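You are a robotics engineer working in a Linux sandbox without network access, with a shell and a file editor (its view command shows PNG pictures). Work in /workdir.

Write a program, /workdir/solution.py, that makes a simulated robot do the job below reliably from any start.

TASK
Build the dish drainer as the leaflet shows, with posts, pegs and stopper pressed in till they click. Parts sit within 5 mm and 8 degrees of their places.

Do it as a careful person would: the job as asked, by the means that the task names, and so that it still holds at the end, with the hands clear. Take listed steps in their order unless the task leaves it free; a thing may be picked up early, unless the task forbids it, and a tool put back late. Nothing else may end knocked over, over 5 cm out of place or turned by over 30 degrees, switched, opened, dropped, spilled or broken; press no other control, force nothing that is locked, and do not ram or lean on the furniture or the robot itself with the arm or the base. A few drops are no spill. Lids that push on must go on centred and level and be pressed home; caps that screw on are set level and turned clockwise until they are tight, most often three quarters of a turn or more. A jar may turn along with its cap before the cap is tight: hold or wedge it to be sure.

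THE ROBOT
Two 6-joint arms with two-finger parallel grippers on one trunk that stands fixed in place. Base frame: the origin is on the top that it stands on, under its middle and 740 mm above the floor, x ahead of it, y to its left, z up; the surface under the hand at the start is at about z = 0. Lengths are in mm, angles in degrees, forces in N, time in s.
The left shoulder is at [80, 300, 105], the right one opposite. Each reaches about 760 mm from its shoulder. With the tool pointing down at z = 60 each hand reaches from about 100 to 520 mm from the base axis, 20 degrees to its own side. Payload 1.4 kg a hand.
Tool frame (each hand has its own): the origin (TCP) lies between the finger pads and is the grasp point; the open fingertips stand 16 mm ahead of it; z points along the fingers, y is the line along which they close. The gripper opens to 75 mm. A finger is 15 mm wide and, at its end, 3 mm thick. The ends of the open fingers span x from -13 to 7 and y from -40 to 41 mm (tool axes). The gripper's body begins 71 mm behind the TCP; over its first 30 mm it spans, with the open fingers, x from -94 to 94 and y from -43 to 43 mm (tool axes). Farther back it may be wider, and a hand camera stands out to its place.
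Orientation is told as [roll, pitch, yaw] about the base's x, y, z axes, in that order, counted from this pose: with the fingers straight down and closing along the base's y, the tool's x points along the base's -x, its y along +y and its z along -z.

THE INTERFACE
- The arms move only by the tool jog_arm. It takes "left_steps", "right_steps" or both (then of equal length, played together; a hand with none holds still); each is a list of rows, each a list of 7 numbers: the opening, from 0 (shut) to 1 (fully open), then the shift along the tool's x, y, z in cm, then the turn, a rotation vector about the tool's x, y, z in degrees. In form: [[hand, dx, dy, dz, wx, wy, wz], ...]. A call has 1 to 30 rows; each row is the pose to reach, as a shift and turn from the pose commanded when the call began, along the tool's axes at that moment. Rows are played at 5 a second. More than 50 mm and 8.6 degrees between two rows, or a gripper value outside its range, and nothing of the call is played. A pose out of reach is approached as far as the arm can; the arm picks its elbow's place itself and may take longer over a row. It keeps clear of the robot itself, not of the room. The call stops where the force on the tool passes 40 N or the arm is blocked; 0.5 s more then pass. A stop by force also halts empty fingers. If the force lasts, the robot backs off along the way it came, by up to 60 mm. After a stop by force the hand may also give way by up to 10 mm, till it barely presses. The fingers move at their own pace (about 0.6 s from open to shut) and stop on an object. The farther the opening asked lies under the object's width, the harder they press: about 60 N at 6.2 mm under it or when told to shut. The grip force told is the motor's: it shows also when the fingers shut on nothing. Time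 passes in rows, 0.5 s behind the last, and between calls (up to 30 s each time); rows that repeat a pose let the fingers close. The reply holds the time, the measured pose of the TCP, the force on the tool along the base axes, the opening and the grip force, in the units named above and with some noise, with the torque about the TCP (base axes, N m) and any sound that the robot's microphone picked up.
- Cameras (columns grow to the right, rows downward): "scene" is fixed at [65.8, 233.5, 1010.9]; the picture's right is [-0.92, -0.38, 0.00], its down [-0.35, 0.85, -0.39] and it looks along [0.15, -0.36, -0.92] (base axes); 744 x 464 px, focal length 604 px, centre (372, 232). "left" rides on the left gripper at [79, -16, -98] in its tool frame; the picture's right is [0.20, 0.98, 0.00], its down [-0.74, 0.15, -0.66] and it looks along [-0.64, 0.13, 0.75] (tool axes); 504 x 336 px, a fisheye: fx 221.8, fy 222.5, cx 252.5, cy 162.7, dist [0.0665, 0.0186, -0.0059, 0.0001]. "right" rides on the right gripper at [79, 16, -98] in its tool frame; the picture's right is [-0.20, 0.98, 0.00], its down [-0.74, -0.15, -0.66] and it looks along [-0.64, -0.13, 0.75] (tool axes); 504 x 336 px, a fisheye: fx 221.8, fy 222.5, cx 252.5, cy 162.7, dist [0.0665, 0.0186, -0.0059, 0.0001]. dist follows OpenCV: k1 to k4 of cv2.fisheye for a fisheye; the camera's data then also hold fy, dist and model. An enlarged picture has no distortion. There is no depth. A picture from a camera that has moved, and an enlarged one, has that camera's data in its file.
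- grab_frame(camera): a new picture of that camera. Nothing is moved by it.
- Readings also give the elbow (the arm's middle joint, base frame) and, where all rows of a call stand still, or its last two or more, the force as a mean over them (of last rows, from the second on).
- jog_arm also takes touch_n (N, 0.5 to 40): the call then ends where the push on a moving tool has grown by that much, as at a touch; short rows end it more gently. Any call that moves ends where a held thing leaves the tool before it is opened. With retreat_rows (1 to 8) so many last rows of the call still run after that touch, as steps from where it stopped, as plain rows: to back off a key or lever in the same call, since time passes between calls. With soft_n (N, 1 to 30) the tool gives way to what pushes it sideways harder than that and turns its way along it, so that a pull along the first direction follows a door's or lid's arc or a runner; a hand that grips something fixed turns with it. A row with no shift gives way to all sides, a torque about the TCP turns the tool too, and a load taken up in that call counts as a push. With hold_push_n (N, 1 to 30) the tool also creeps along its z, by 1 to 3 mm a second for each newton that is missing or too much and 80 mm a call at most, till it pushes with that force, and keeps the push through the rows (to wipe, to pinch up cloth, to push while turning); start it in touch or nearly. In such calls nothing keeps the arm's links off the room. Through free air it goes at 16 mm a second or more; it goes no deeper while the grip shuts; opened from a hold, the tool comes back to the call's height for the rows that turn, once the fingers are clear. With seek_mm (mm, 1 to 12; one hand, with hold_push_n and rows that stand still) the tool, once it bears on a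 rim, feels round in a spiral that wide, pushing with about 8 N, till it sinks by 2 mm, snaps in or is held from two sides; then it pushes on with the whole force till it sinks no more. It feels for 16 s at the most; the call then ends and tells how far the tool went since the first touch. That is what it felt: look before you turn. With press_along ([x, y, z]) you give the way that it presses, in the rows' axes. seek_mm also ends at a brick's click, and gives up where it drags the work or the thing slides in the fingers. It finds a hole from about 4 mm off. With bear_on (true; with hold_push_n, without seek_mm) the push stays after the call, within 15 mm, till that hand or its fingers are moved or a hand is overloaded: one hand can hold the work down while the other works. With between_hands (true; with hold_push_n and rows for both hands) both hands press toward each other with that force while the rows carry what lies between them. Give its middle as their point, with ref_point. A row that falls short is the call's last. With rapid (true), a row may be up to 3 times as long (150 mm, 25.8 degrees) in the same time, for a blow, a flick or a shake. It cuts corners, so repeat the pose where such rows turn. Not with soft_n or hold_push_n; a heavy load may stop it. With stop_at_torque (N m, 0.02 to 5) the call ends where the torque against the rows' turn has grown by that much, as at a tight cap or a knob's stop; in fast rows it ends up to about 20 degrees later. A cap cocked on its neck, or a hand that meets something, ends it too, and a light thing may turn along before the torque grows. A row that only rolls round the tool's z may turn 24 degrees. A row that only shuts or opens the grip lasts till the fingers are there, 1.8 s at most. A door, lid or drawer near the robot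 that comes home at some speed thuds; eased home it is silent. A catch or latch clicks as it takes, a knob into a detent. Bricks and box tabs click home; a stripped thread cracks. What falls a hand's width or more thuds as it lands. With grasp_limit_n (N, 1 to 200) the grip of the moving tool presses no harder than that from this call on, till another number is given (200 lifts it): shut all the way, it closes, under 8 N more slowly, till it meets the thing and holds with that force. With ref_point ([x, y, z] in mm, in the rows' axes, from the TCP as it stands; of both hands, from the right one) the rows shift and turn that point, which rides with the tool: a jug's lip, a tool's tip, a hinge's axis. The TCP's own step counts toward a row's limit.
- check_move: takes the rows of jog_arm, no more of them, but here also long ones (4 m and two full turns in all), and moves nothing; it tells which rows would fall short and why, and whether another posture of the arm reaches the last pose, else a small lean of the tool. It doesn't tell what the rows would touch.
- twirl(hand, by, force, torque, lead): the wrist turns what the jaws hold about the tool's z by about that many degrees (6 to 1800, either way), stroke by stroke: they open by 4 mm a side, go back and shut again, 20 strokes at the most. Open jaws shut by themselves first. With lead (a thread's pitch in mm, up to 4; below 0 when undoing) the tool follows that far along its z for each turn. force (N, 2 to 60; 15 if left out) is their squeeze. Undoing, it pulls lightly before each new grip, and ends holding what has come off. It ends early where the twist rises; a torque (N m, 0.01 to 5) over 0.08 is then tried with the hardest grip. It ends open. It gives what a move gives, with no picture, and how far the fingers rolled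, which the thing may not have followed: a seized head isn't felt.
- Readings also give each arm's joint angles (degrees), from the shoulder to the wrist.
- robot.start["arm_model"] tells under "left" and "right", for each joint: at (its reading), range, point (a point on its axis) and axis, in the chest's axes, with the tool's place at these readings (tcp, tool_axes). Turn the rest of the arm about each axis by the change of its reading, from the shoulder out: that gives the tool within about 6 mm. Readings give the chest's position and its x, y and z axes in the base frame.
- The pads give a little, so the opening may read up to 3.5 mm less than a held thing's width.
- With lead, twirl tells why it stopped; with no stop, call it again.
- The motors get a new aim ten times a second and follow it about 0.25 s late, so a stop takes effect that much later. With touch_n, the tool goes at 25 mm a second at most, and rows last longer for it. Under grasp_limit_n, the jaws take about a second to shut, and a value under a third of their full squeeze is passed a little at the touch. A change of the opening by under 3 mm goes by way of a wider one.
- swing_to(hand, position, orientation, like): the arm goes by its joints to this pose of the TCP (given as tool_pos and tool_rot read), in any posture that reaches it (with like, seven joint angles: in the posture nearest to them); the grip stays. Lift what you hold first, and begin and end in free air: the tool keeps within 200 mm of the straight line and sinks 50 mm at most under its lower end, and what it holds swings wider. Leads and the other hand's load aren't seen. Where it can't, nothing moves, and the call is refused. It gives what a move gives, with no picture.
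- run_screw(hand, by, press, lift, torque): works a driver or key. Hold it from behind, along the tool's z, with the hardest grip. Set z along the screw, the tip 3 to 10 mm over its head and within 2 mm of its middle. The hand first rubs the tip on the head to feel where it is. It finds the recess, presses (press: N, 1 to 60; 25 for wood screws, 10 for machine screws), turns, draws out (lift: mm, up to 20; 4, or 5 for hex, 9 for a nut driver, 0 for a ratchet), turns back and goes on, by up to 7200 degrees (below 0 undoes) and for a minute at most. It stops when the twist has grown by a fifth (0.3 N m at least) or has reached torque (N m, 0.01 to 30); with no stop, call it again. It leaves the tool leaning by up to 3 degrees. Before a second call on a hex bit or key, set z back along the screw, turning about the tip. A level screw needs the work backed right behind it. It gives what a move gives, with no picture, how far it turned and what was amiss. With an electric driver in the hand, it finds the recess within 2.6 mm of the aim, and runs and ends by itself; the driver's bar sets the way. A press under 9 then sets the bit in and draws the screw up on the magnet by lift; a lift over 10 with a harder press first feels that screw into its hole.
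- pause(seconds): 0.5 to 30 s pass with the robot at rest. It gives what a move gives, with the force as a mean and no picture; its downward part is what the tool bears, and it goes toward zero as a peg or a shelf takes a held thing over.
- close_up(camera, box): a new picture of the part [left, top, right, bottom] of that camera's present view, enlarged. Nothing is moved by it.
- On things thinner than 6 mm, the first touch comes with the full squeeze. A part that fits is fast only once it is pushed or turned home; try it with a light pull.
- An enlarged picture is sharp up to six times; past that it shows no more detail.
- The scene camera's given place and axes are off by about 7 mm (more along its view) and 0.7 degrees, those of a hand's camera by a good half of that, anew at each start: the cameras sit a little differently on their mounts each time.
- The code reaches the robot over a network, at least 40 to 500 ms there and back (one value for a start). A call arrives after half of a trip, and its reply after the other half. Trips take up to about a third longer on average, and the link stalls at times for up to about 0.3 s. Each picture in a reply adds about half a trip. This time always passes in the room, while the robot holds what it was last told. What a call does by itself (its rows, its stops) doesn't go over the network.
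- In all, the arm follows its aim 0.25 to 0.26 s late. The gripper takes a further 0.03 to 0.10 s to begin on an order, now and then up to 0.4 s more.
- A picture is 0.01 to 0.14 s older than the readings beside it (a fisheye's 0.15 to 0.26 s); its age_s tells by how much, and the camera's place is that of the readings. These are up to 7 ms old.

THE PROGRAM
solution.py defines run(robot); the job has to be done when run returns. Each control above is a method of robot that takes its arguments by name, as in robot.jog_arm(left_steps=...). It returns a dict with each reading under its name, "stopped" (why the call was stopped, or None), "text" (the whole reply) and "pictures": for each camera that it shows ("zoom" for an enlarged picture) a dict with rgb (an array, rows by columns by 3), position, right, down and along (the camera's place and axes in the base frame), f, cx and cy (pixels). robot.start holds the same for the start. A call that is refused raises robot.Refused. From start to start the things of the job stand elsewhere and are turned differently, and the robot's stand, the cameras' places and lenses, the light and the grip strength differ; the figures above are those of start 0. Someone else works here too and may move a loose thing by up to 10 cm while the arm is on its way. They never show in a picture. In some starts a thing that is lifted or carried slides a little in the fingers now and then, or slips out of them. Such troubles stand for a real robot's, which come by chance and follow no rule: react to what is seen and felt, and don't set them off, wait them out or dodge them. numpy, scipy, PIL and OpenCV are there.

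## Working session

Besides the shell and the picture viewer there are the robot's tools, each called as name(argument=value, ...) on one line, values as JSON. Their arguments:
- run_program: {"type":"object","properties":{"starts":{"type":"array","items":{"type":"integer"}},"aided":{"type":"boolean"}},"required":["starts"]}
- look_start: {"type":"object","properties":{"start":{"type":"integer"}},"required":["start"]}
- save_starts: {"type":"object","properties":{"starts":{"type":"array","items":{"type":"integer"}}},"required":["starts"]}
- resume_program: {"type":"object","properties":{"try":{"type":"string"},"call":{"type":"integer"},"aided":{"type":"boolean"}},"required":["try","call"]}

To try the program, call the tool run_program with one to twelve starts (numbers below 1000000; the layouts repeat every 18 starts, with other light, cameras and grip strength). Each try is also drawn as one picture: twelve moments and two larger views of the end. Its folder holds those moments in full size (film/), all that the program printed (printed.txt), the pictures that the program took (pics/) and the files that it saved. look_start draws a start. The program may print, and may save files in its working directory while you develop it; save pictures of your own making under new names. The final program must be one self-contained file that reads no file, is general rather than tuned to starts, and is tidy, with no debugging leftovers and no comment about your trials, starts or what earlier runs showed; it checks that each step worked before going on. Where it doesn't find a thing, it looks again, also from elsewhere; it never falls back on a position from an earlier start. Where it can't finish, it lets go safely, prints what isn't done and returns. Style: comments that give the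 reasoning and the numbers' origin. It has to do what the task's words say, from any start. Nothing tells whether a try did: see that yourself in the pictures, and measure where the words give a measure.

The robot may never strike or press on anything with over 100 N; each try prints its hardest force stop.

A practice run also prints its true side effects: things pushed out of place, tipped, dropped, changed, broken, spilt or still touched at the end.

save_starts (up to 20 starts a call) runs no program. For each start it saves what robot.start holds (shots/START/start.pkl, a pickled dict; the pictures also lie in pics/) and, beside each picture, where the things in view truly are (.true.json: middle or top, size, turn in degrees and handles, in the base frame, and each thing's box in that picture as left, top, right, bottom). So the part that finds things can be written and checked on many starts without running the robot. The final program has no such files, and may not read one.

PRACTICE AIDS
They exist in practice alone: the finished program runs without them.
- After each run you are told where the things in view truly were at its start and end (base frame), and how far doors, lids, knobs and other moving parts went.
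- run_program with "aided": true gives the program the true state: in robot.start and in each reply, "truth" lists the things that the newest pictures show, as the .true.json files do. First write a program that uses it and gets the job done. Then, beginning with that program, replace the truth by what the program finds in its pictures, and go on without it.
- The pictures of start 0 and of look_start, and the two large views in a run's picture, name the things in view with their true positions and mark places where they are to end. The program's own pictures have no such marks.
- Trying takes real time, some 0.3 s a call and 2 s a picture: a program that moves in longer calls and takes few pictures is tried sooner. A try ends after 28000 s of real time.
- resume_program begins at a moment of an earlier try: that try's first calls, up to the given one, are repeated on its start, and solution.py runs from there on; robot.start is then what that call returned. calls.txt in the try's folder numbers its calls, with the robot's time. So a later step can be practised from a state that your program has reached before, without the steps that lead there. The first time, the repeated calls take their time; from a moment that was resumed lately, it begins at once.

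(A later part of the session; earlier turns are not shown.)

```bash
cd /workdir; grep -v "  lag\|  route\|  try\|review\| see .* tray\|text" runs/017_start7/log.txt | cut -c1-220 | awk '/MARK surveyed/{f=1} f' | head -190
```

```text
[12 45] MARK surveyed
[12 46] PLAN stopper right 2.5858428853816564 [ 0.  0. 33.] [ 0.34  0.   -0.94]
[16 65]   see right stopper 0.6 24 [12.52 -6.03  9.39  0.21 -0.38 -0.29] [319.67 132.08   0.02] True
[16 66]  pre [  3.94 -11.96 -10.71   0.3    0.03   0.57]
[18 70]   see right stopper 0.76 32 [-1.59  0.65  0.87  0.13  0.12  0.05] [319.22 132.47   0.03] True
[18 71]  pre [-1.44  1.36 -0.18  0.13  0.06 -0.11]
[19 74]  at [-0.05  0.82  2.13 -0.04  0.11 -0.25] [ 0.5 -1.   2.6]
[20 78]  at [ 1.13  0.96  0.41  0.01  0.04 -0.05] [-3.  -6.1  3. ]
[21 80]  shut 14.3 [ 1.48  1.06  0.26 -0.46  0.12 -0.06] [3.  2.5 8. ]
[25 96] OWN stopper 24 25
[25 96] views 10 -0.19604877884663166 0.24873497353266039
[29 111] SIDE stopper 28 29
[32 116] SIDE stopper 31 32
[34 126] MARK held 0
[34 126]  put cost [0.33]
[36 131]   WIDER stopper 0.59 16
[36 131]   see right stopper 0.74 20 [ 1.39  1.49 -0.76  2.1  -2.6   0.28] [ 399.81 -264.96   32.59] True
[36 131]  tips [[1.1, 0.5, 28.5]]
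[37 134]  aim  [[-1.1, -0.2, 17.4]]
[38 135]  tips [[-1.0, -0.8, 17.6]]
[39 138]  pushed [[-2.6, -0.3, 1.6]] [-0.6  0.3 11.3] True
[39 138]  in [[-2.6, -0.3, 1.6]] [-0.6  0.3 11.3] True
[43 145]   see right stopper 0.58 22 [-0.12 -0.22 -0.    0.25 -0.1  -0.  ] [ 398.48 -265.43    6.75] True
[43 145]  seated [-0.08 -0.16 -0.    0.25 -0.1   0.  ]
[43 145] MARK done 0 stopper
[43 146] PLAN hoop right 0.464079780087821 [ 0.  0. 77.] [ 0.    0.17 -0.98]
[45 152]   see right rack 0.72 578 [-0.16 -2.89  0.98 -0.34  0.18 -0.26] [ 413.99 -452.92    0.18] True
[45 153]   see right hoop 0.9 94 [-0.27 -0.32  0.13  0.08  0.25  0.05] [ 323.82 -454.66    5.51] True
[45 153]  pre [-1.52 -0.45 -1.34  0.46 -0.24 -0.09]
[46 156]  at [-0.45 -0.57  0.93  0.07 -0.21 -0.14] [0.  0.8 1.2]
[47 157]  shut 8.6 [-0.5  -0.58  0.63  0.07 -0.21 -0.14] [-0.1  1.   3.2]
[49 163]   STOP right hand out of reach, approached as far as the arm can: row 20 (row 20: joint 4 at its end (1 is at the shoulder); short by 16.0 mm and 4.0 degrees)
[50 164] present failed Trouble('out of reach')
[50 164] MARK held 1
[50 164]  put cost [0.]
[52 169]   see right hoop 0.94 74 [ 1.54  1.14 -0.7   0.29 -1.09 -0.01] [ 396.95 -233.03   33.73] True
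[52 169]  tips [[2.7, 0.5, 30.5], [2.6, 0.5, 29.9]]
[53 172]  aim  [[-0.6, 0.0, 20.3], [-0.4, 0.0, 20.3]]
[54 174]  tips [[-0.5, 0.3, 20.0], [-0.4, 0.3, 20.0]]
[55 177]  pushed [[-0.4, -0.3, 3.5], [-0.3, -0.3, 3.5]] [ 0.  -1.1  1. ] False
[55 177]  in [[-0.4, -0.3, 3.5], [-0.3, -0.3, 3.5]] [ 0.  -1.1  1. ] True
[59 182]   see right hoop 0.94 97 [-0.24  0.53  0.24 -0.18 -0.21  0.04] [ 395.24 -230.95    4.65] True
[59 182]  seated [-0.18  0.38  0.16 -0.16 -0.21  0.03]
[59 182] MARK done 1 hoop
[59 182] PLAN peg right 0.7934356633026959 [ 0.  0. 86.] [ 0.47  0.   -0.88]
[61 187]   see right holder 0.86 211 [ 0.35  2.39  0.02  0.25  0.28 -0.26] [294.06  85.42  -0.02] True
[61 187]   see right peg 0.82 50 [-0.1   0.11 -0.22  0.24  0.01 -0.01] [381.97  87.56   6.74] True
[61 188]  pre [-1.61  0.26  2.25 -0.29 -0.24  0.53]
[62 190]  at [-0.45  0.12  0.33  0.    0.03  0.24] [-0.5 -0.5  1.1]
[63 191]  shut 13.5 [-0.59  0.21 -0.27  0.15 -0.09  0.16] [-3.8 -4.8 -0.2]
[67 199] OWN peg 66 67
[67 199] views 51 -0.9839395700405625 0.7869951466073808
[71 216] SIDE peg 70 71
[75 230] SIDE peg 74 75
[77 239] MARK held 11
[77 239]  put cost [0.]
[79 246]   see right peg 0.48 27 [ 0.57 -0.13 -0.22 -0.19 -0.09 -0.01] [ 445.4  -261.27   32.36] True
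[79 246]  tips [[0.9, -0.3, 27.0]]
[80 249]  aim  [[-0.6, 0.2, 17.7]]
[81 250]  tips [[-0.3, 0.6, 17.7]]
[82 253]  pushed [[-0.3, -0.1, 4.9]] [-3.1 -0.6  5.4] False
[83 256]  in [[-0.4, -0.2, -3.1]] [-6.  -0.6 23. ] True
[87 260]   see right peg 0.48 31 [ 0.05 -0.13  0.03 -0.12  0.22  0.  ] [ 444.85 -260.62    6.48] True
[87 261]  seated [ 0.03 -0.09  0.02 -0.11  0.22  0.  ]
[87 261] MARK done 11 peg
[87 261] PLAN cup right 1.994703808087333 [21.5 -0.  80. ] [ 0.    0.41 -0.91]
[89 267]   see right cup 0.73 113 [-1.47  0.67  3.33 -0.35  0.14  0.76] [ 198.44 -482.82    0.28] True
[89 267]  pre [-0.59 -2.44 -4.09 -0.15 -0.32 -0.67]
[90 268]  at [ 0.53 -0.01 -0.67  0.2  -0.12 -0.13] [0.7 0.3 1.5]
[91 269]  shut 2.0 [ 0.54 -0.1  -0.78  0.23 -0.12 -0.06] [-1.9  1.9  1.8]
[95 280] OWN cup 94 95
[95 280] views 187 -0.8847868192242317 0.7998441368025039
[99 294] SIDE cup 98 99
[102 305] SIDE cup 101 102
[104 316] MARK held 13
[104 316]  put cost [0.02]
[106 324]   see right cup 0.65 89 [ 1.31 -1.09  1.45 -0.14 -0.94  0.49] [ 432.18 -315.24   30.94] True
[106 324]  tips [[1.9, -1.0, 29.3], [2.2, -1.2, 28.8]]
[107 327]  aim  [[0.5, 0.2, 17.5], [0.6, 0.1, 17.4]]
[108 328]  tips [[-0.3, 0.5, 17.5], [-0.0, 0.3, 17.5]]
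[109 334]  pushed [[-0.2, 1.0, 12.8], [-0.1, 0.9, 12.5]] [-1.1 -0.4  9.8] False
[110 362]  sought [[2.6, 0.9, 12.1], [1.4, 2.0, 9.1]] [3.3 0.2 6.5] False
[110 362]  in [[2.6, 0.9, 12.1], [1.4, 2.0, 9.1]] [3.3 0.2 6.5] False
[113 369]   see right cup 0.56 77 [ 0.24 -0.16 -0.02 -0.15 -0.29  0.23] [ 436.66 -315.75   36.14] True
[113 369]  tips [[2.9, 2.2, 35.3], [1.7, 3.3, 31.8]]
[114 374]  aim  [[1.0, 0.1, 16.7], [1.0, 0.2, 16.5]]
[115 375]  tips [[0.5, 0.5, 16.8], [0.5, 0.5, 16.5]]
[116 379]  pushed [[0.7, 1.0, 12.7], [0.6, 1.1, 12.3]] [-1.3 -1.3 10.8] False
[117 402]  sought [[4.1, 4.1, 11.8], [2.7, 5.3, 10.2]] [ 1.   1.3 10.1] False
[117 402]  in [[4.1, 4.1, 11.8], [2.7, 5.3, 10.2]] [ 1.   1.3 10.1] False
[120 407]   see right cup 0.58 80 [ 0.17  0.03 -0.08 -0.09 -0.21  0.18] [ 439.26 -315.12   34.68] True
[120 407]  tips [[2.2, 4.4, 32.3], [1.1, 5.4, 30.8]]
[121 411]  aim  [[0.1, 0.5, 16.7], [0.1, 0.4, 16.6]]
[122 412]  tips [[-0.0, 0.7, 16.7], [0.1, 0.7, 16.6]]
[123 417]  pushed [[-0.2, -0.1, 12.7], [-0.2, -0.1, 12.6]] [-0.7 -0.3  8.7] False
[124 445]  sought [[2.8, 0.2, 11.9], [2.1, 0.9, 9.3]] [3.8 0.5 5.9] False
[124 445]  in [[2.8, 0.2, 11.9], [2.1, 0.9, 9.3]] [3.8 0.5 5.9] False
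[127 450]   see right cup 0.58 79 [-0.13  0.01 -0.06 -0.07  0.03  0.24] [ 436.65 -315.32   33.94] True
[127 451]  tips [[2.3, 1.7, 32.5], [1.4, 2.5, 29.6]]
[128 454]  aim  [[0.3, -0.6, 16.8], [-0.0, -0.3, 16.9]]
[129 455]  tips [[0.2, -0.1, 16.9], [-0.1, 0.2, 16.9]]
[130 460]  pushed [[-0.0, -1.6, 1.5], [-0.4, -1.3, 1.7]] [-1.9 -1.6  9. ] False
[130 460]  in [[-0.0, -1.6, 1.5], [-0.4, -1.3, 1.7]] [-1.9 -1.6  9. ] True
[134 467]   see right cup 0.58 84 [-0.34  2.    0.78 -0.32 -0.22 -0.87] [ 436.03 -313.85    3.28] True
[134 467]  seated [-0.34  2.06  0.4  -0.31 -0.17 -0.86]
[134 467] MARK done 13 cup
[134 467] PLAN post right 0.6611918596517892 [ 0.  0. 44.] [ 0.34  0.   -0.94]
[136 473]   see right holder 0.82 135 [ 2.53  0.41  1.56  0.22 -0.07  0.11] [294.06  85.49   0.15] True
[136 474]   see right post 0.77 30 [0.03 0.03 0.06 0.06 0.1  0.  ] [206.12  83.5    7.42] True
[136 474]  pre [-3.91 -1.16  0.24 -0.24 -0.07  0.27]
[137 477]  at [ 0.55  0.55  0.05 -0.07 -0.02  0.02] [-1.6 -1.7  0.5]
[138 479]  shut 14.6 [ 1.05 -0.63 -0.13  0.23  0.07  0.02] [0.2 1.6 4. ]
[142 489] OWN post 141 142
[142 489] views 3 -0.21917978340789948 0.37264796052968596
[146 507] SIDE post 145 146
[149 514] SIDE post 148 149
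[151 525] MARK held 8
[151 525]  put cost [0.]
[153 532]   see right post 0.77 33 [ 1.1  -0.38  1.38 -0.56 -0.26 -0.01] [ 322.42 -363.56   35.65] True
[153 532]  tips [[1.1, -0.2, 29.7]]
[154 535]  aim  [[0.6, -0.0, 18.6]]
[155 537]  tips [[1.3, -0.5, 18.3]]
[156 542]  pushed [[1.1, 0.1, -0.1]] [-1.1 -0.9  3. ] False
[157 544]  in [[0.5, -0.6, -3.9]] [-4.9  2.1 21.1] True
[161 550]   see right post 0.98 53 [ 0.43 -0.11  0.07 -0.14  0.16  0.04] [ 320.93 -362.95    5.85] True
[161 550]  seated [ 0.22 -0.08  0.06 -0.14  0.16  0.  ]
[161 550] MARK done 8 post
[161 551] PLAN post left 0.4112622300839264 [ 0.  0. 44.] [ 0.34  0.   -0.94]
[164 562]   see left holder 0.89 159 [ 1.16 -2.49  3.14 -0.42 -0.64  0.47] [294.69  84.77   0.17] True
[164 562]   see left post 0.88 37 [-0.1   0.1   0.04  0.15  0.01  0.  ] [250.69  83.73   7.28] True
[164 562]  pre [ 0.04 -2.08 -1.83 -0.27 -0.51 -0.49]
[165 566]  at [-0.35  0.11 -0.04 -0.07  0.27  0.08] [-0.6  0.4  1.8]
[166 568]  shut 14.7 [-0.33  0.72 -0.27 -0.27 -0.08 -0.08] [-1.9  2.8  3.1]
[167 569] MARK held 10
[167 569]  put cost [0.]
[169 581]   see left post 0.88 38 [-0.23  0.24 -0.09  0.21  0.09 -0.01] [298.41 -78.25  32.75] True
[169 582]  tips [[-5.7, -1.8, 28.0]]
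[170 586]  aim  [[-1.1, -0.4, 17.8]]
[171 588]  tips [[-1.7, 0.1, 17.9]]
[172 592]  aim  [[-0.3, 0.5, 16.7]]
[173 594]  tips [[-1.0, 1.1, 16.3]]
[174 600]  pushed [[-1.1, -0.3, 1.7]] [-3.3  3.8  4.4] True
[174 600]  in [[-1.1, -0.3, 1.7]] [-3.3  3.8  4.4] True
[178 607]   see left post 1.0 55 [ 0.17 -0.26  0.29 -0.28  0.5   0.03] [297.85 -79.79   5.97] True
[178 607]  seated [ 0.13 -0.12  0.11 -0.27  0.47  0.  ]
[178 607] MARK done 10 post
[178 609] PLAN long rail left 2.0365847858236448 [-101.      0.     20.56] [ 0.41  0.   -0.91]
[180 616]   see left long rail 0.93 124 [-3.67  0.58  1.91 -0.08  0.14 -0.45] [ 173.28 -212.15    0.14] True
[180 617]  pre [-3.19  1.17 -0.63 -0.07 -0.05  0.33]
[181 620]  at [-0.76 -0.43  1.31  0.18 -0.22  0.45] [0.6 1.1 1.6]
[182 621]  shut 16.8 [-0.88 -0.37  1.29  0.16 -0.17  0.39] [0.9 0.4 1.4]
[183 623] MARK held 16
[183 623]  put cost [0.12]
[185 633]   see left long rail 1.0 31 [ 0.49 -2.93  1.   -1.41  0.84 -1.48] [ 292.11 -222.1   103.77] True
[185 633]  tips [[0.6, -35.5, 41.6], [1.9, -9.0, 45.2]]
[186 638]  aim  [[1.9, -28.5, 40.1], [2.7, -7.5, 35.7]]
[187 640]   see left long rail 0.97 30 [-0.06 -0.28 -0.14  0.    0.11 -0.16] [ 294.17 -223.29   97.02] True
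[187 640]  tips [[2.2, -31.6, 39.4], [3.2, -8.5, 35.2]]
[188 643]  aim  [[1.8, -29.8, 40.5], [2.6, -8.2, 34.3]]
[189 645]   see left long rail 0.94 31 [-0.08 -0.34 -0.2  -0.13  0.19 -0.18] [ 294.87 -222.62   96.3 ] True
[189 645]  tips [[1.7, -29.8, 39.7], [2.6, -7.5, 33.9]]
[190 649]  aim  [[2.3, -29.6, 39.6], [3.2, -7.8, 34.1]]
[191 651]   see left long rail 0.97 30 [-0.01 -0.03 -0.11  0.    0.13 -0.11] [ 295.44 -223.15   96.07] True
[191 651]  tips [[2.2, -29.1, 38.9], [3.1, -6.9, 33.7]]
[192 655]  aim  [[2.5, -28.1, 39.4], [3.3, -6.8, 34.7]]
[193 657]   see left long rail 0.97 30 [ 0.04  0.04  0.04  0.02  0.13 -0.18] [ 296.52 -222.8    96.64] True
[193 657]  tips [[2.0, -27.7, 39.2], [2.9, -6.1, 34.5]]
[195 663]   see left long rail 0.97 30 [ 0.15  0.03  0.14 -0.03  0.25 -0.13] [ 296.13 -222.53   92.95] True
[195 664]  half [[1.9, -28.3, 38.6], [2.9, -5.6, 30.0]] [-1.  -3.8  7.8]
[197 669]   WIDER long rail 0.14 4
[197 669]   see left long rail 0.96 26 [ -3.2    1.05 -14.23   0.33   8.66   0.73] [ 303.14 -223.86   67.95] True
[197 670]   WIDER tray 0.16 56
[197 670]  in [[4.9, -16.2, 5.2], [6.2, -4.5, 30.2]] [-3.   4.7 25.6] False
[200 677]   see left long rail 0.97 29 [-0.19 -1.02 -1.87 -0.48  1.17 -0.36] [ 300.46 -220.66   97.63] True
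[200 677]  tips [[-4.2, -20.7, 21.1], [-1.4, -5.5, 58.6]]
[201 682]  aim  [[-5.6, 2.7, 30.3], [-5.6, 0.5, 36.2]]
[202 683]   see left long rail 0.95 20 [-0.01  0.08 -0.06  0.03  0.12  0.08] [ 313.97 -213.95   86.23] True
[202 684]  tips [[-11.5, 5.1, 23.3], [-11.3, 3.5, 33.4]]
[203 688]  aim  [[-5.3, 0.9, 28.2], [-5.3, -2.1, 33.8]]
[204 689]   see left long rail 0.91 21 [-0.04 -0.   -0.    0.01  0.05  0.04] [ 311.19 -217.22   86.01] True
[204 690]   WIDER tray 0.52 176
[204 690]  tips [[-13.6, -0.6, 26.2], [-13.6, 2.2, 31.4]]
[205 694]  aim  [[0.7, 0.7, 36.5], [0.7, -0.4, 35.0]]
[206 696]   see left long rail 0.95 19 [-0.05 -0.01  0.01  0.01  0.05  0.04] [ 313.38 -230.75   92.87] True
[206 697]  tips [[-2.2, 0.8, 36.1], [-2.2, 0.9, 35.2]]
[207 700]  aim  [[0.8, 1.2, 36.9], [0.8, 0.4, 35.8]]
[208 701]   see left long rail 0.95 19 [-0.08 -0.04  0.04 -0.03  0.02  0.02] [ 314.17 -232.06   92.99] True
[208 701]  tips [[-0.9, 1.2, 37.1], [-0.9, 0.9, 35.6]]
[210 706]   see left long rail 0.95 19 [-0.04  0.04 -0.09 -0.01  0.08  0.05] [ 314.15 -235.97   89.76] True
[210 706]  half [[2.2, 3.1, 37.2], [2.2, 2.5, 30.8]] [ 1.1 -0.3 11.3]
```

```bash
cd /workdir; wc -l src/*; cat build.sh; ls runs | tail -20
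```

```text
    94 src/a_base.py
   424 src/b_vision.py
   165 src/c_parts.py
   101 src/d_arm.py
   325 src/e_world.py
   194 src/f_find.py
   281 src/g_plan.py
   151 src/h_hand.py
   337 src/i_job.py
  2072 total
#!/bin/bash
# build.sh MAIN : development build with the harness and an experiment's main()
cd /workdir; cat src/*.py tmp/harness.py "$1" > solution.py; python3 -m pyflakes solution.py 2>/dev/null | head; python3 -c "import ast;ast.parse(open('solution.py').read())"
002_start0
003_start8
004_start0
005_start8
006_start5
007_start5
008_start0
008_start5
009_start5
010_start3
010_start5
010_start9
011_start9
012_start3
013_start9
014_start9
015_start0
016_start0
017_start7
```

```bash
cd /workdir; cat src/a_base.py src/b_vision.py
```

```text
import math
import numpy as np
import cv2
from scipy.linalg import block_diag
from scipy.spatial.transform import Rotation

# ---------------------------------------------------------------- rigid motions


def rot(vec):
    """Rotation matrix of a rotation vector in radians."""
    return cv2.Rodrigues(np.asarray(vec, float).reshape(3, 1))[0]


def rotvec(R):
    v = 0.5 * np.array([R[2, 1] - R[1, 2], R[0, 2] - R[2, 0], R[1, 0] - R[0, 1]])
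    sine, cosine = math.sqrt(v @ v), 0.5 * (R[0, 0] + R[1, 1] + R[2, 2] - 1)
    if cosine < -0.9:  # near half a turn, v loses the axis
        return Rotation.from_matrix(R[:3, :3]).as_rotvec()
    return v * math.atan2(sine, cosine) / max(sine, 1e-15)


def pose(p=(0, 0, 0), R=None):
    T = np.eye(4)
    T[:3, 3] = p
    if R is not None:
        T[:3, :3] = R
    return T


def inv(T):
    return pose(-T[:3, :3].T @ T[:3, 3], T[:3, :3].T)


def apply(T, pts):
    return np.asarray(pts, float) @ T[:3, :3].T + T[:3, 3]


def rz(deg):
    return rot([0, 0, math.radians(deg)])


def ry(deg):
    return rot([0, math.radians(deg), 0])


def rx(deg):
    return rot([math.radians(deg), 0, 0])


def flat(x, y, yaw=0.0, z=0.0):
    """Pose of an upright thing."""
    return pose([x, y, z], rz(yaw))


def yaw_of(T):
    return math.degrees(math.atan2(T[1, 0], T[0, 0]))


def wrap(deg, period=360.0):
    return (deg + period / 2) % period - period / 2


def unit(v):
    v = np.asarray(v, float)
    return v / np.maximum(np.linalg.norm(v, axis=-1, keepdims=True), 1e-9)


def gap(A, B):
    """Distance (mm) and angle (degrees) between two poses."""
    return (float(np.linalg.norm(A[:3, 3] - B[:3, 3])),
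            math.degrees(np.linalg.norm(rotvec(A[:3, :3].T @ B[:3, :3]))))


def blend(A, B, s):
    R = A[:3, :3] @ rot(s * rotvec(A[:3, :3].T @ B[:3, :3]))
    return pose(A[:3, 3] + s * (B[:3, 3] - A[:3, 3]), R)


def raised(T, dz):
    return pose([0, 0, dz]) @ T


DOWN = np.diag([-1.0, 1.0, -1.0])  # the tool's axes at roll = pitch = yaw = 0


def read_pose(reply, hand):
    R = Rotation.from_euler('xyz', reply[hand + '_tool_rot'], degrees=True).as_matrix()
    return pose(reply[hand + '_tool_pos'], R @ DOWN)


def tool_pose(p, yaw, lean=0.0):
    """Tool at p with its back towards heading `yaw`; `lean` swings the fingers that way."""
    return pose(p, rz(yaw) @ ry(-lean) @ DOWN)


# ---------------------------------------------------------------- pictures

def soft(x, lo, hi):
    """0 at lo, 1 at hi."""
    return np.clip((x - lo) / (hi - lo), 0, 1)


class View:
    """One picture with its lens. Colours are scaled so that the grey table is about 1, 1, 1."""

    def __init__(self, pic, gain=None):
        self.f = np.array([pic['f'], pic.get('fy', pic['f'])])
        self.c = np.array([pic['cx'], pic['cy']]) - 0.5  # arrays count from a pixel's middle
        self.dist = pic.get('dist') if pic.get('model') == 'fisheye' else None
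        self.given = self.placed(pic)
        self.rgb = np.asarray(pic['rgb'])
        self.h, self.w = self.rgb.shape[:2]
        # The lens blurs light, not pixel values: edges are placed in linear light (gamma 2.2).
        img = cv2.GaussianBlur((self.rgb.astype(np.float32) / 255) ** 2.2, (0, 0), 0.6) ** (1 / 2.2) * 255
        self.gain = self.grey_of(img) if gain is None else gain
        self.img = (img / self.gain).astype(np.float32)
        self.light = self.img ** 2.2
        self.maps = {}

    @staticmethod
    def placed(pic):
        U, _, V = np.linalg.svd(np.array([pic['right'], pic['down'], pic['along']], float).T)
        return pose(pic['position'], U @ V)

    @staticmethod
    def grey_of(img):
        px = img[::3, ::3].reshape(-1, 3)
        px = px[px.min(1) > 25]
        grey = np.ones(3)
        for spread in (0.3, 0.15, 0.08):
            rel = px / grey
            near = px[np.ptp(rel, axis=1) < spread * rel.max(1)]
            if len(near) < 50:
                break
            near = near[near.sum(1) >= np.percentile(near.sum(1), 50)]
            grey = np.median(near / near.mean(1, keepdims=True), 0)
            level = np.percentile(near.mean(1), 35)
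        return (grey * level).astype(np.float32)

    def project(self, P):
        P = np.asarray(P, float)
        if self.dist is None:
            return P[..., :2] / np.maximum(P[..., 2:], 1.0) * self.f + self.c
        r = np.maximum(np.hypot(P[..., 0], P[..., 1]), 1e-9)
        th = np.minimum(np.arctan2(r, P[..., 2]), 1.5)
        bent = th * np.polyval(list(self.dist[::-1]) + [1.0], th * th)
        return P[..., :2] * (bent / r)[..., None] * self.f + self.c

    def rays(self, uv):
        xy = (np.asarray(uv, float) - self.c) / self.f
        if self.dist is None:
            return unit(np.concatenate([xy, np.ones_like(xy[..., :1])], -1))
        bent = np.maximum(np.linalg.norm(xy, axis=-1, keepdims=True), 1e-9)
        th = bent.copy()
        for _ in range(8):
            th = bent / np.polyval(list(self.dist[::-1]) + [1.0], th * th)
        return np.concatenate([xy / bent * np.sin(th), np.cos(th)], -1)

    def inside(self, uv, margin=3):
        ok = ((uv[..., 0] > margin) & (uv[..., 0] < self.w - 1 - margin)
              & (uv[..., 1] > margin) & (uv[..., 1] < self.h - 1 - margin))
        if self.dist is not None:  # the fisheye's image circle ends short of the corners
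            ok &= np.linalg.norm(uv - self.c, axis=-1) < 0.5 * self.w - margin - 2
        return ok

    def colour(self, name):
        """How much each pixel looks like that material, 0 to 1."""
        if name not in self.maps:
            self.maps[name] = colour_score(self.img, name).astype(np.float32)
        return self.maps[name]


def colour_score(c, name):
    r, g, b = c[..., 0], c[..., 1], c[..., 2]
    top = np.maximum(np.maximum(r, g), b) + 0.05
    low = np.minimum(np.minimum(r, g), b)
    if name == 'teal':
        return soft((np.minimum(g, b) - r) / top, 0.12, 0.25) * soft((b - g) / top, 0.2, 0.1)
    if name == 'yellow':
        return soft((np.minimum(r, g) - b) / top, 0.25, 0.42) * soft((r - g) / top, 0.3, 0.2)
    if name == 'purple':
        return soft((b - g) / top, 0.18, 0.35) * soft((r - g) / top, 0.03, 0.12) * soft((b - r) / top, 0.0, 0.1)
    if name == 'pink':
        return soft((r - g) / top, 0.15, 0.32) * soft((b - g) / top, 0.0, 0.07) * soft((r - b) / top, 0.0, 0.1)
    if name == 'wood':
        return (soft((r - b) / top, 0.15, 0.3) * soft((g - b) / top, 0.0, 0.07)
                * soft((r - g) / top, 0.1, 0.2) * soft((r - g) / top, 0.6, 0.5))
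    if name == 'blue':
        return soft((b - r) / top, 0.35, 0.5) * soft((b - g) / top, 0.15, 0.25) * soft((g - r) / top, 0.05, 0.15)
    if name == 'paper':
        return soft(low, 0.5, 0.9) * soft((r - b) / top, 0.0, 0.05) * soft((r - b) / top, 0.3, 0.2)
    if name == 'white':
        return soft(low, 0.6, 1.1) * soft(1 - low / top, 0.35, 0.2)
    if name == 'pale':  # white in the hand's shadow
        return soft(low, 0.45, 0.8) * soft(1 - low / top, 0.35, 0.2)
    if name == 'grey':  # white in deep shadow, tinged by the tray
        return soft(low, 0.2, 0.35) * soft(1 - low / top, 0.5, 0.35)
    if name == 'black':
        return soft(top, 0.8, 0.55) * soft(top - low, 0.3, 0.2)
    raise ValueError(name)


# For each kind of edge: the material on its inner side, and the mix of r, g, b that is larger
# there than outside. A linear mix puts the steepest point of a blurred edge at the true edge.
# Any other kind is the outline of that material: a change of colour, with none of it outside.
EDGE_KINDS = {
    'teal top': ('teal', (0.4, 0.4, 0.4)), 'pink top': ('pink', (0.3, 0.5, 0.4)),
    'wood': ('wood', (1.5, 0.0, -1.5)), 'white': ('pale', (0.5, 0.1, 0.4)),
    'white on teal': ('grey', (2.0, -0.55, -0.5)), 'black': ('black', (-0.33, -0.33, -0.33)),
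    'paper': ('paper', (1.5, 0.5, -1.5)), 'teal': ('teal', (-1.0, 0.5, 0.5)),
}


def look_up(img, uv):
    uv = np.asarray(uv, np.float32)
    flat_uv = uv.reshape(uv.shape[0], -1, 2)
    out = cv2.remap(img, flat_uv, None, cv2.INTER_LINEAR, borderMode=cv2.BORDER_REPLICATE)
    return out.reshape(uv.shape[:-1] + img.shape[2:])


# ---------------------------------------------------------------- shapes

def ring(r, z, n=32, at=(0, 0)):
    a = np.arange(n) * 2 * np.pi / n
    return np.stack([at[0] + r * np.cos(a), at[1] + r * np.sin(a), np.full(n, float(z))], 1)


def oblong(hx, hy, z, corner=0.0, at=(0, 0)):
    """Counter-clockwise rectangle with rounded corners."""
    pts = []
    for k, (sx, sy) in enumerate(((1, 1), (-1, 1), (-1, -1), (1, -1))):
        for a in (np.linspace(0, np.pi / 2, 5) if corner else [0]):
            pts.append([at[0] + sx * (hx - corner) + corner * np.cos(a + k * np.pi / 2),
                        at[1] + sy * (hy - corner) + corner * np.sin(a + k * np.pi / 2), z])
    return np.array(pts, float)


def turned(*profile):
    """Convex turned piece from (radius, height) pairs."""
    return np.vstack([ring(r, z) for r, z in profile])


def block(hx, hy, z0, z1, at=(0, 0)):
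    return np.vstack([oblong(hx, hy, z0, at=at), oblong(hx, hy, z1, at=at)])


def along_loop(loop, step):
    """Points and tangents, evenly spread round a closed polygon."""
    seg = np.roll(loop, -1, 0) - loop
    ends = np.cumsum(np.linalg.norm(seg, axis=1))
    n = max(int(ends[-1] / step), 6)
    s = (np.arange(n) + 0.5) * ends[-1] / n
    i = np.searchsorted(ends, s)
    tangent = unit(seg[i])
    return loop[i] + seg[i] - tangent * (ends[i] - s)[:, None], tangent


class Shape:
    """A thing's look: convex pieces, whose outline is used, and sharp edges of faces that look up.

    A face loop runs counter-clockwise round a face, clockwise round a hole in it.
    """

    def __init__(self, colour, pieces, faces=(), outline=True, low=False):
        self.colour, self.pieces, self.faces = colour, list(pieces), list(faces)
        self.outline, self.low = outline, low


class Body:
    """Shapes at their poses, seen as one rigid thing."""

    def __init__(self, *members):
        self.members = [(m, np.eye(4)) if isinstance(m, Shape) else m for m in members]


def outline_of(piece, T):
    """The corners of a convex piece that form its outline, seen from the origin of T's frame."""
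    P = apply(T, piece)
    mid = unit(unit(P).mean(0))
    depth = P @ mid
    if depth.min() < 1.0:
        return None
    a = unit(np.cross(mid, [0.3, 0.9, 0.1]))
    xy = np.stack([P @ a, P @ np.cross(mid, a)], 1) / depth[:, None]
    return piece[cv2.convexHull(xy.astype(np.float32), returnPoints=False)[:, 0]]


def silhouettes(view, shape, S):
    """For each piece of a shape at camera-frame pose S: its distance, its outline, and that in pixels."""
    found = []
    for piece in shape.pieces:
        loop = outline_of(piece, S)
        if loop is not None:
            # A fisheye bends long edges, so these get points in between.
            dense = np.linspace(loop, np.roll(loop, -1, 0), 8 if np.ptp(loop, axis=0).max() > 40 else 1, False, axis=1)
            uv = view.project(apply(S, dense.reshape(-1, 3)))
            far = np.linalg.norm(apply(S, piece.mean(0))) + 1e4 * shape.low
            found.append((far, loop, np.round(np.clip(uv, -4000, 4000) * 16).astype(np.int32)))
    return found


def edge_points(view, body, T, others=(), blocked=None, spacing=3.5, most=900):
    """The visible edge points of `body` at camera-frame pose T: places, tangents and kinds.

    All pieces, also those of `others` (colour, silhouettes), are painted far to near to tell what is hidden.
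    """
    layers = [(s.colour, silhouettes(view, s, T @ L)) for s, L in body.members] + list(others)
    X, tan, kind, owner, sharp = [], [], [], [], []
    for k, (shape, L) in enumerate(body.members):
        eye = inv(T @ L)[:3, 3]
        loops = [(loop, shape.colour, False) for _, loop, _ in layers[k][1] if shape.outline]
        loops += [(loop[::-1], name, True) for loop, name in shape.faces if eye[2] > loop[0, 2] + 5]
        for loop, name, is_face in loops:
            p, t = along_loop(loop, spacing * max(np.linalg.norm(eye), 60.0) / view.f[0])
            X.append(apply(L, p))
            tan.append(t @ L[:3, :3].T)
            kind += [name] * len(p)
            owner += [k + 1] * len(p)
            sharp += [is_face] * len(p)
    if not X:
        return np.zeros((0, 3)), np.zeros((0, 3)), np.array([], str)
    ids = np.zeros((view.h, view.w), np.uint8)
    paint = [(far, k + 1, uv) for k, (_, pieces) in enumerate(layers) for far, _, uv in pieces]
    for _, k, uv in sorted(paint, key=lambda item: -item[0]):
        cv2.fillPoly(ids, [uv], k, shift=4)
    if blocked is not None:
        ids[blocked] = 255
    X, tan, kind, owner, sharp = np.vstack(X), np.vstack(tan), np.array(kind), np.array(owner), np.array(sharp)
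    uv, normal = edge_pixels(view, T, X, tan)
    ok = view.inside(uv) & (apply(T, X)[:, 2] > 5)

    def id_at(offset):
        px = np.round(uv + offset * normal).astype(int)
        return ids[np.clip(px[:, 1], 0, view.h - 1), np.clip(px[:, 0], 0, view.w - 1)]

    inner, outer = id_at(-1.5), id_at(2.2)
    colours = np.array([''] + [colour for colour, _ in layers] + [''] * (255 - len(layers)))
    ok &= (inner == owner) & (outer != 255)
    ok &= np.where(sharp, (outer == owner) | (outer == 0) | (colours[outer] == 'teal'),
                   colours[outer] != colours[owner])
    kind = np.where((kind == 'white') & (colours[outer] == 'teal'), 'white on teal', kind)
    keep = np.flatnonzero(ok)
    if len(keep) > most:
        keep = keep[np.linspace(0, len(keep) - 1, most).astype(int)]
    return X[keep], tan[keep], kind[keep]


def edge_pixels(view, T, X, tan):
    """Pixels and outward normals; loops run clockwise in the picture, so outward is to the left."""
    uv = view.project(apply(T, X))
    d = unit(view.project(apply(T, X + 0.2 * tan)) - uv)
    return uv, np.stack([d[:, 1], -d[:, 0]], 1)


def nudged(T, x):
    """T after a shift x[:3] and a turn x[3:] along its own axes."""
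    return T @ pose(x[:3], rot(x[3:]))


def twist(A, B):
    """The nudge that takes A to B."""
    D = inv(A) @ B
    return np.r_[D[:3, 3], rotvec(D)]


def adjoint(T):
    """Maps a small motion along the axes of T's own frame to the frame that T is given in."""
    R, p = T[:3, :3], T[:3, 3]
    A = np.zeros((6, 6))
    A[:3, :3] = A[3:, 3:] = R
    A[:3, 3:] = np.cross(p, R.T).T
    return A


def spread(shift, turn):
    """Covariance of a pose that is unsure by `shift` (mm) and `turn` (degrees)."""
    return np.diag(np.r_[np.broadcast_to(shift, 3), np.radians(np.broadcast_to(turn, 3))] ** 2)


def moved_to(cov, T):
    """A covariance along the axes of T's own frame, for the frame that T is given in."""
    return adjoint(T) @ cov @ adjoint(T).T


def pixel_rates(view, T, X):
    """How each point's pixel moves with a nudge of T: points by 2 by 6."""
    uv = view.project(apply(T, X))
    steps = np.diag([0.01] * 3 + [1e-4] * 3)
    return np.stack([(view.project(apply(nudged(T, s), X)) - uv) / s.sum() for s in steps], -1)


def find_edges(view, uv, normal, kind, reach):
    """Along each normal, the offset to the best edge of its kind, and that edge's strength."""
    s = np.arange(-reach - 2.5, reach + 2.51, 0.5)
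    line = uv[:, None] + s[None, :, None] * normal[:, None]
    side = np.stack([-normal[:, 1], normal[:, 0]], 1)[:, None]
    light = sum(look_up(view.light, line + k * side) for k in (-0.8, 0, 0.8)) / 3
    c = light ** (1 / 2.2)
    slope = np.zeros((len(uv), len(s) - 8))
    right = np.zeros_like(slope)
    for name in set(kind):
        m = kind == name
        colour, mix = EDGE_KINDS.get(name, (name, None))
        drop = light[m][:, 3:-5] - light[m][:, 5:-3]
        score = colour_score(c[m], colour)
        right[m] = np.maximum(score[:, :-8], score[:, 1:-7])
        if mix is None:  # dark channels count for more, as they do in the picture's values
            usual = c[m].mean(1, keepdims=True) + 0.15
            slope[m] = np.linalg.norm(drop * (usual.max(-1, keepdims=True) / usual) ** 1.2, axis=-1)
            right[m] *= 1 - np.minimum(score[:, 8:], score[:, 7:-1])
        else:
            slope[m] = drop @ np.array(mix, np.float32)
        if name == 'teal top':  # beyond it lies more of the tray or a hole
            right[m] *= np.maximum(score, soft(c[m].max(-1), 0.45, 0.3))[:, 8:]
    s = s[4:-4]
    peak = (slope[:, 1:-1] >= slope[:, :-2]) & (slope[:, 1:-1] > slope[:, 2:])
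    power = np.where(peak, slope[:, 1:-1], 0) * right[:, 1:-1] / (2.2 * c.max(-1)[:, 5:-5] ** 1.2 + 0.05)
    best = np.argmax(np.sqrt(np.maximum(power, 0)) * np.exp(-0.5 * (s[1:-1] / reach) ** 2), 1)
    rows = np.arange(len(uv))
    a, b, d = (slope[rows, best + k] for k in range(3))
    offset = s[best + 1] + 0.25 * (a - d) / np.minimum(a - 2 * b + d, -1e-6)
    return np.clip(offset, -reach, reach), power[rows, best]


class Fit:
    """A body's pose in the camera's frame, and the share and count of its `total` edge points that matched.

    `info` and `pull` are what the picture alone tells: curvature and slope of its log-likelihood at T.
    """

    def __init__(self, T, info=None, pull=None, share=0.0, count=0, total=0):
        self.T, self.info, self.pull = T, info, pull
        self.share, self.count, self.total = share, count, total

    def shows(self, least=0.45):
        return self.share > least and self.count >= 10

    def denies(self):
        """Enough of the body should be in sight, and it isn't."""
        return self.share < 0.3 and self.total >= 20


def refine(view, body, T, prior, cov, others=(), blocked=None, reaches=(6, 4, 2.5, 2, 2)):
    """Pulls the model's edges onto the picture's, held by the prior pose and its covariance."""
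    hold = np.linalg.inv(cov + 1e-12 * np.eye(6))
    px = max(view.f[0] / 450, 1.0) if view.dist is None else 1.0
    for k, reach in enumerate(reaches):
        if k % 2 == 0:
            X, tan, kind = edge_points(view, body, T, others, blocked)
        if len(X) < 8:
            return Fit(T)
        uv, normal = edge_pixels(view, T, X, tan)
        offset, power = find_edges(view, uv, normal, kind, reach * px)
        J = np.einsum('ni,nij->nj', normal, pixel_rates(view, T, X))
        trust = soft(power, 0.015, 0.07)
        back, x = twist(T, prior), np.zeros(6)
        for scale in (0.6, 0.35, 0.22):
            miss = offset - J @ x
            # Neighbouring points share their errors, so each counts as 0.7 px of noise.
            w = trust / (1 + (miss / (scale * reach * px)) ** 2) ** 2 / (0.7 * px) ** 2
            info = J.T @ (J * w[:, None])
            x = np.linalg.solve(info + hold, J.T @ (w * offset) + hold @ back)
        T = nudged(T, x)
    hit = (np.abs(offset - J @ x) < 0.9 * px) & (trust > 0.3)
    return Fit(T, info, J.T @ (w * (offset - J @ x)), float(hit.mean()), int(hit.sum()), len(hit))


def guesses(view, body, prior, cov, others=(), blocked=None, keep=4):
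    """Likely poses: random draws from the prior, scored on blurred edges and drawn again more narrowly."""
    X, tan, kind = edge_points(view, body, prior, others, blocked, most=260)
    if len(X) < 8:
        return []
    rng = np.random.default_rng(1)
    uv, normal = edge_pixels(view, prior, X, tan)
    J = pixel_rates(view, prior, X)
    root = np.linalg.cholesky(cov + 1e-12 * np.eye(6))
    moves = J @ root
    metric = np.einsum('nij,nik->jk', moves, moves) / len(X)
    sizes, axes = np.linalg.eigh(metric)
    z, width = rng.normal(size=(1500, 6)) * 1.2, math.sqrt(sizes[-1])
    if width < 1.5:  # within the reach of a plain refinement
        return []
    seen = np.ones((view.h, view.w), np.float32) if blocked is None else (~blocked).astype(np.float32)
    for blur in np.geomspace(max(width / 3.5, 1.5), 1.2, 3):
        at = uv + (z @ moves.reshape(-1, 6).T).reshape(len(z), -1, 2)
        score = -0.004 * len(X) * (z ** 2).sum(1)
        for name in set(kind):
            m = kind == name
            colour, mix = EDGE_KINDS.get(name, (name, None))
            level = 0.5 * view.colour(colour) if mix is None or name in ('teal', 'wood') else view.img @ np.float32(mix)
            level = cv2.GaussianBlur(level, (0, 0), blur)
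            there = cv2.GaussianBlur(view.colour(colour) * seen, (0, 0), blur)
            step = blur * normal[m]
            drop = look_up(level, at[:, m] - step) - look_up(level, at[:, m] + step)
            score += (np.tanh(drop / 0.15) * look_up(there, at[:, m] - step) * view.inside(at[:, m], 0)).sum(1)
        ranked, best = z[np.argsort(-score)[:300]], []
        while len(ranked) and len(best) < 12:
            best.append(ranked[0])
            d = ranked - ranked[0]
            ranked = ranked[np.einsum('ni,ij,nj->n', d, metric, d) > (2 * blur) ** 2]
        jitter = axes * np.minimum(0.7, 0.8 * blur / np.sqrt(np.maximum(sizes, 1e-9)))
        z = np.repeat(best, 80, 0)
        z += rng.normal(size=z.shape) @ jitter.T * (np.arange(len(z)) % 80 > 0)[:, None]
    return [nudged(prior, root @ b) for b in best[:keep]]


def locate(view, body, prior, cov, others=(), blocked=None):
    """The best fit of a body near its prior pose."""
    hold = np.linalg.inv(cov + 1e-12 * np.eye(6))
    fits = [refine(view, body, T, prior, cov, others, blocked)
            for T in [prior] + guesses(view, body, prior, cov, others, blocked)]

    def merit(fit):
        x = twist(prior, fit.T)
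        return fit.count * (0.5 + fit.share) - 0.7 * x @ hold @ x

    return max(fits, key=merit)
```

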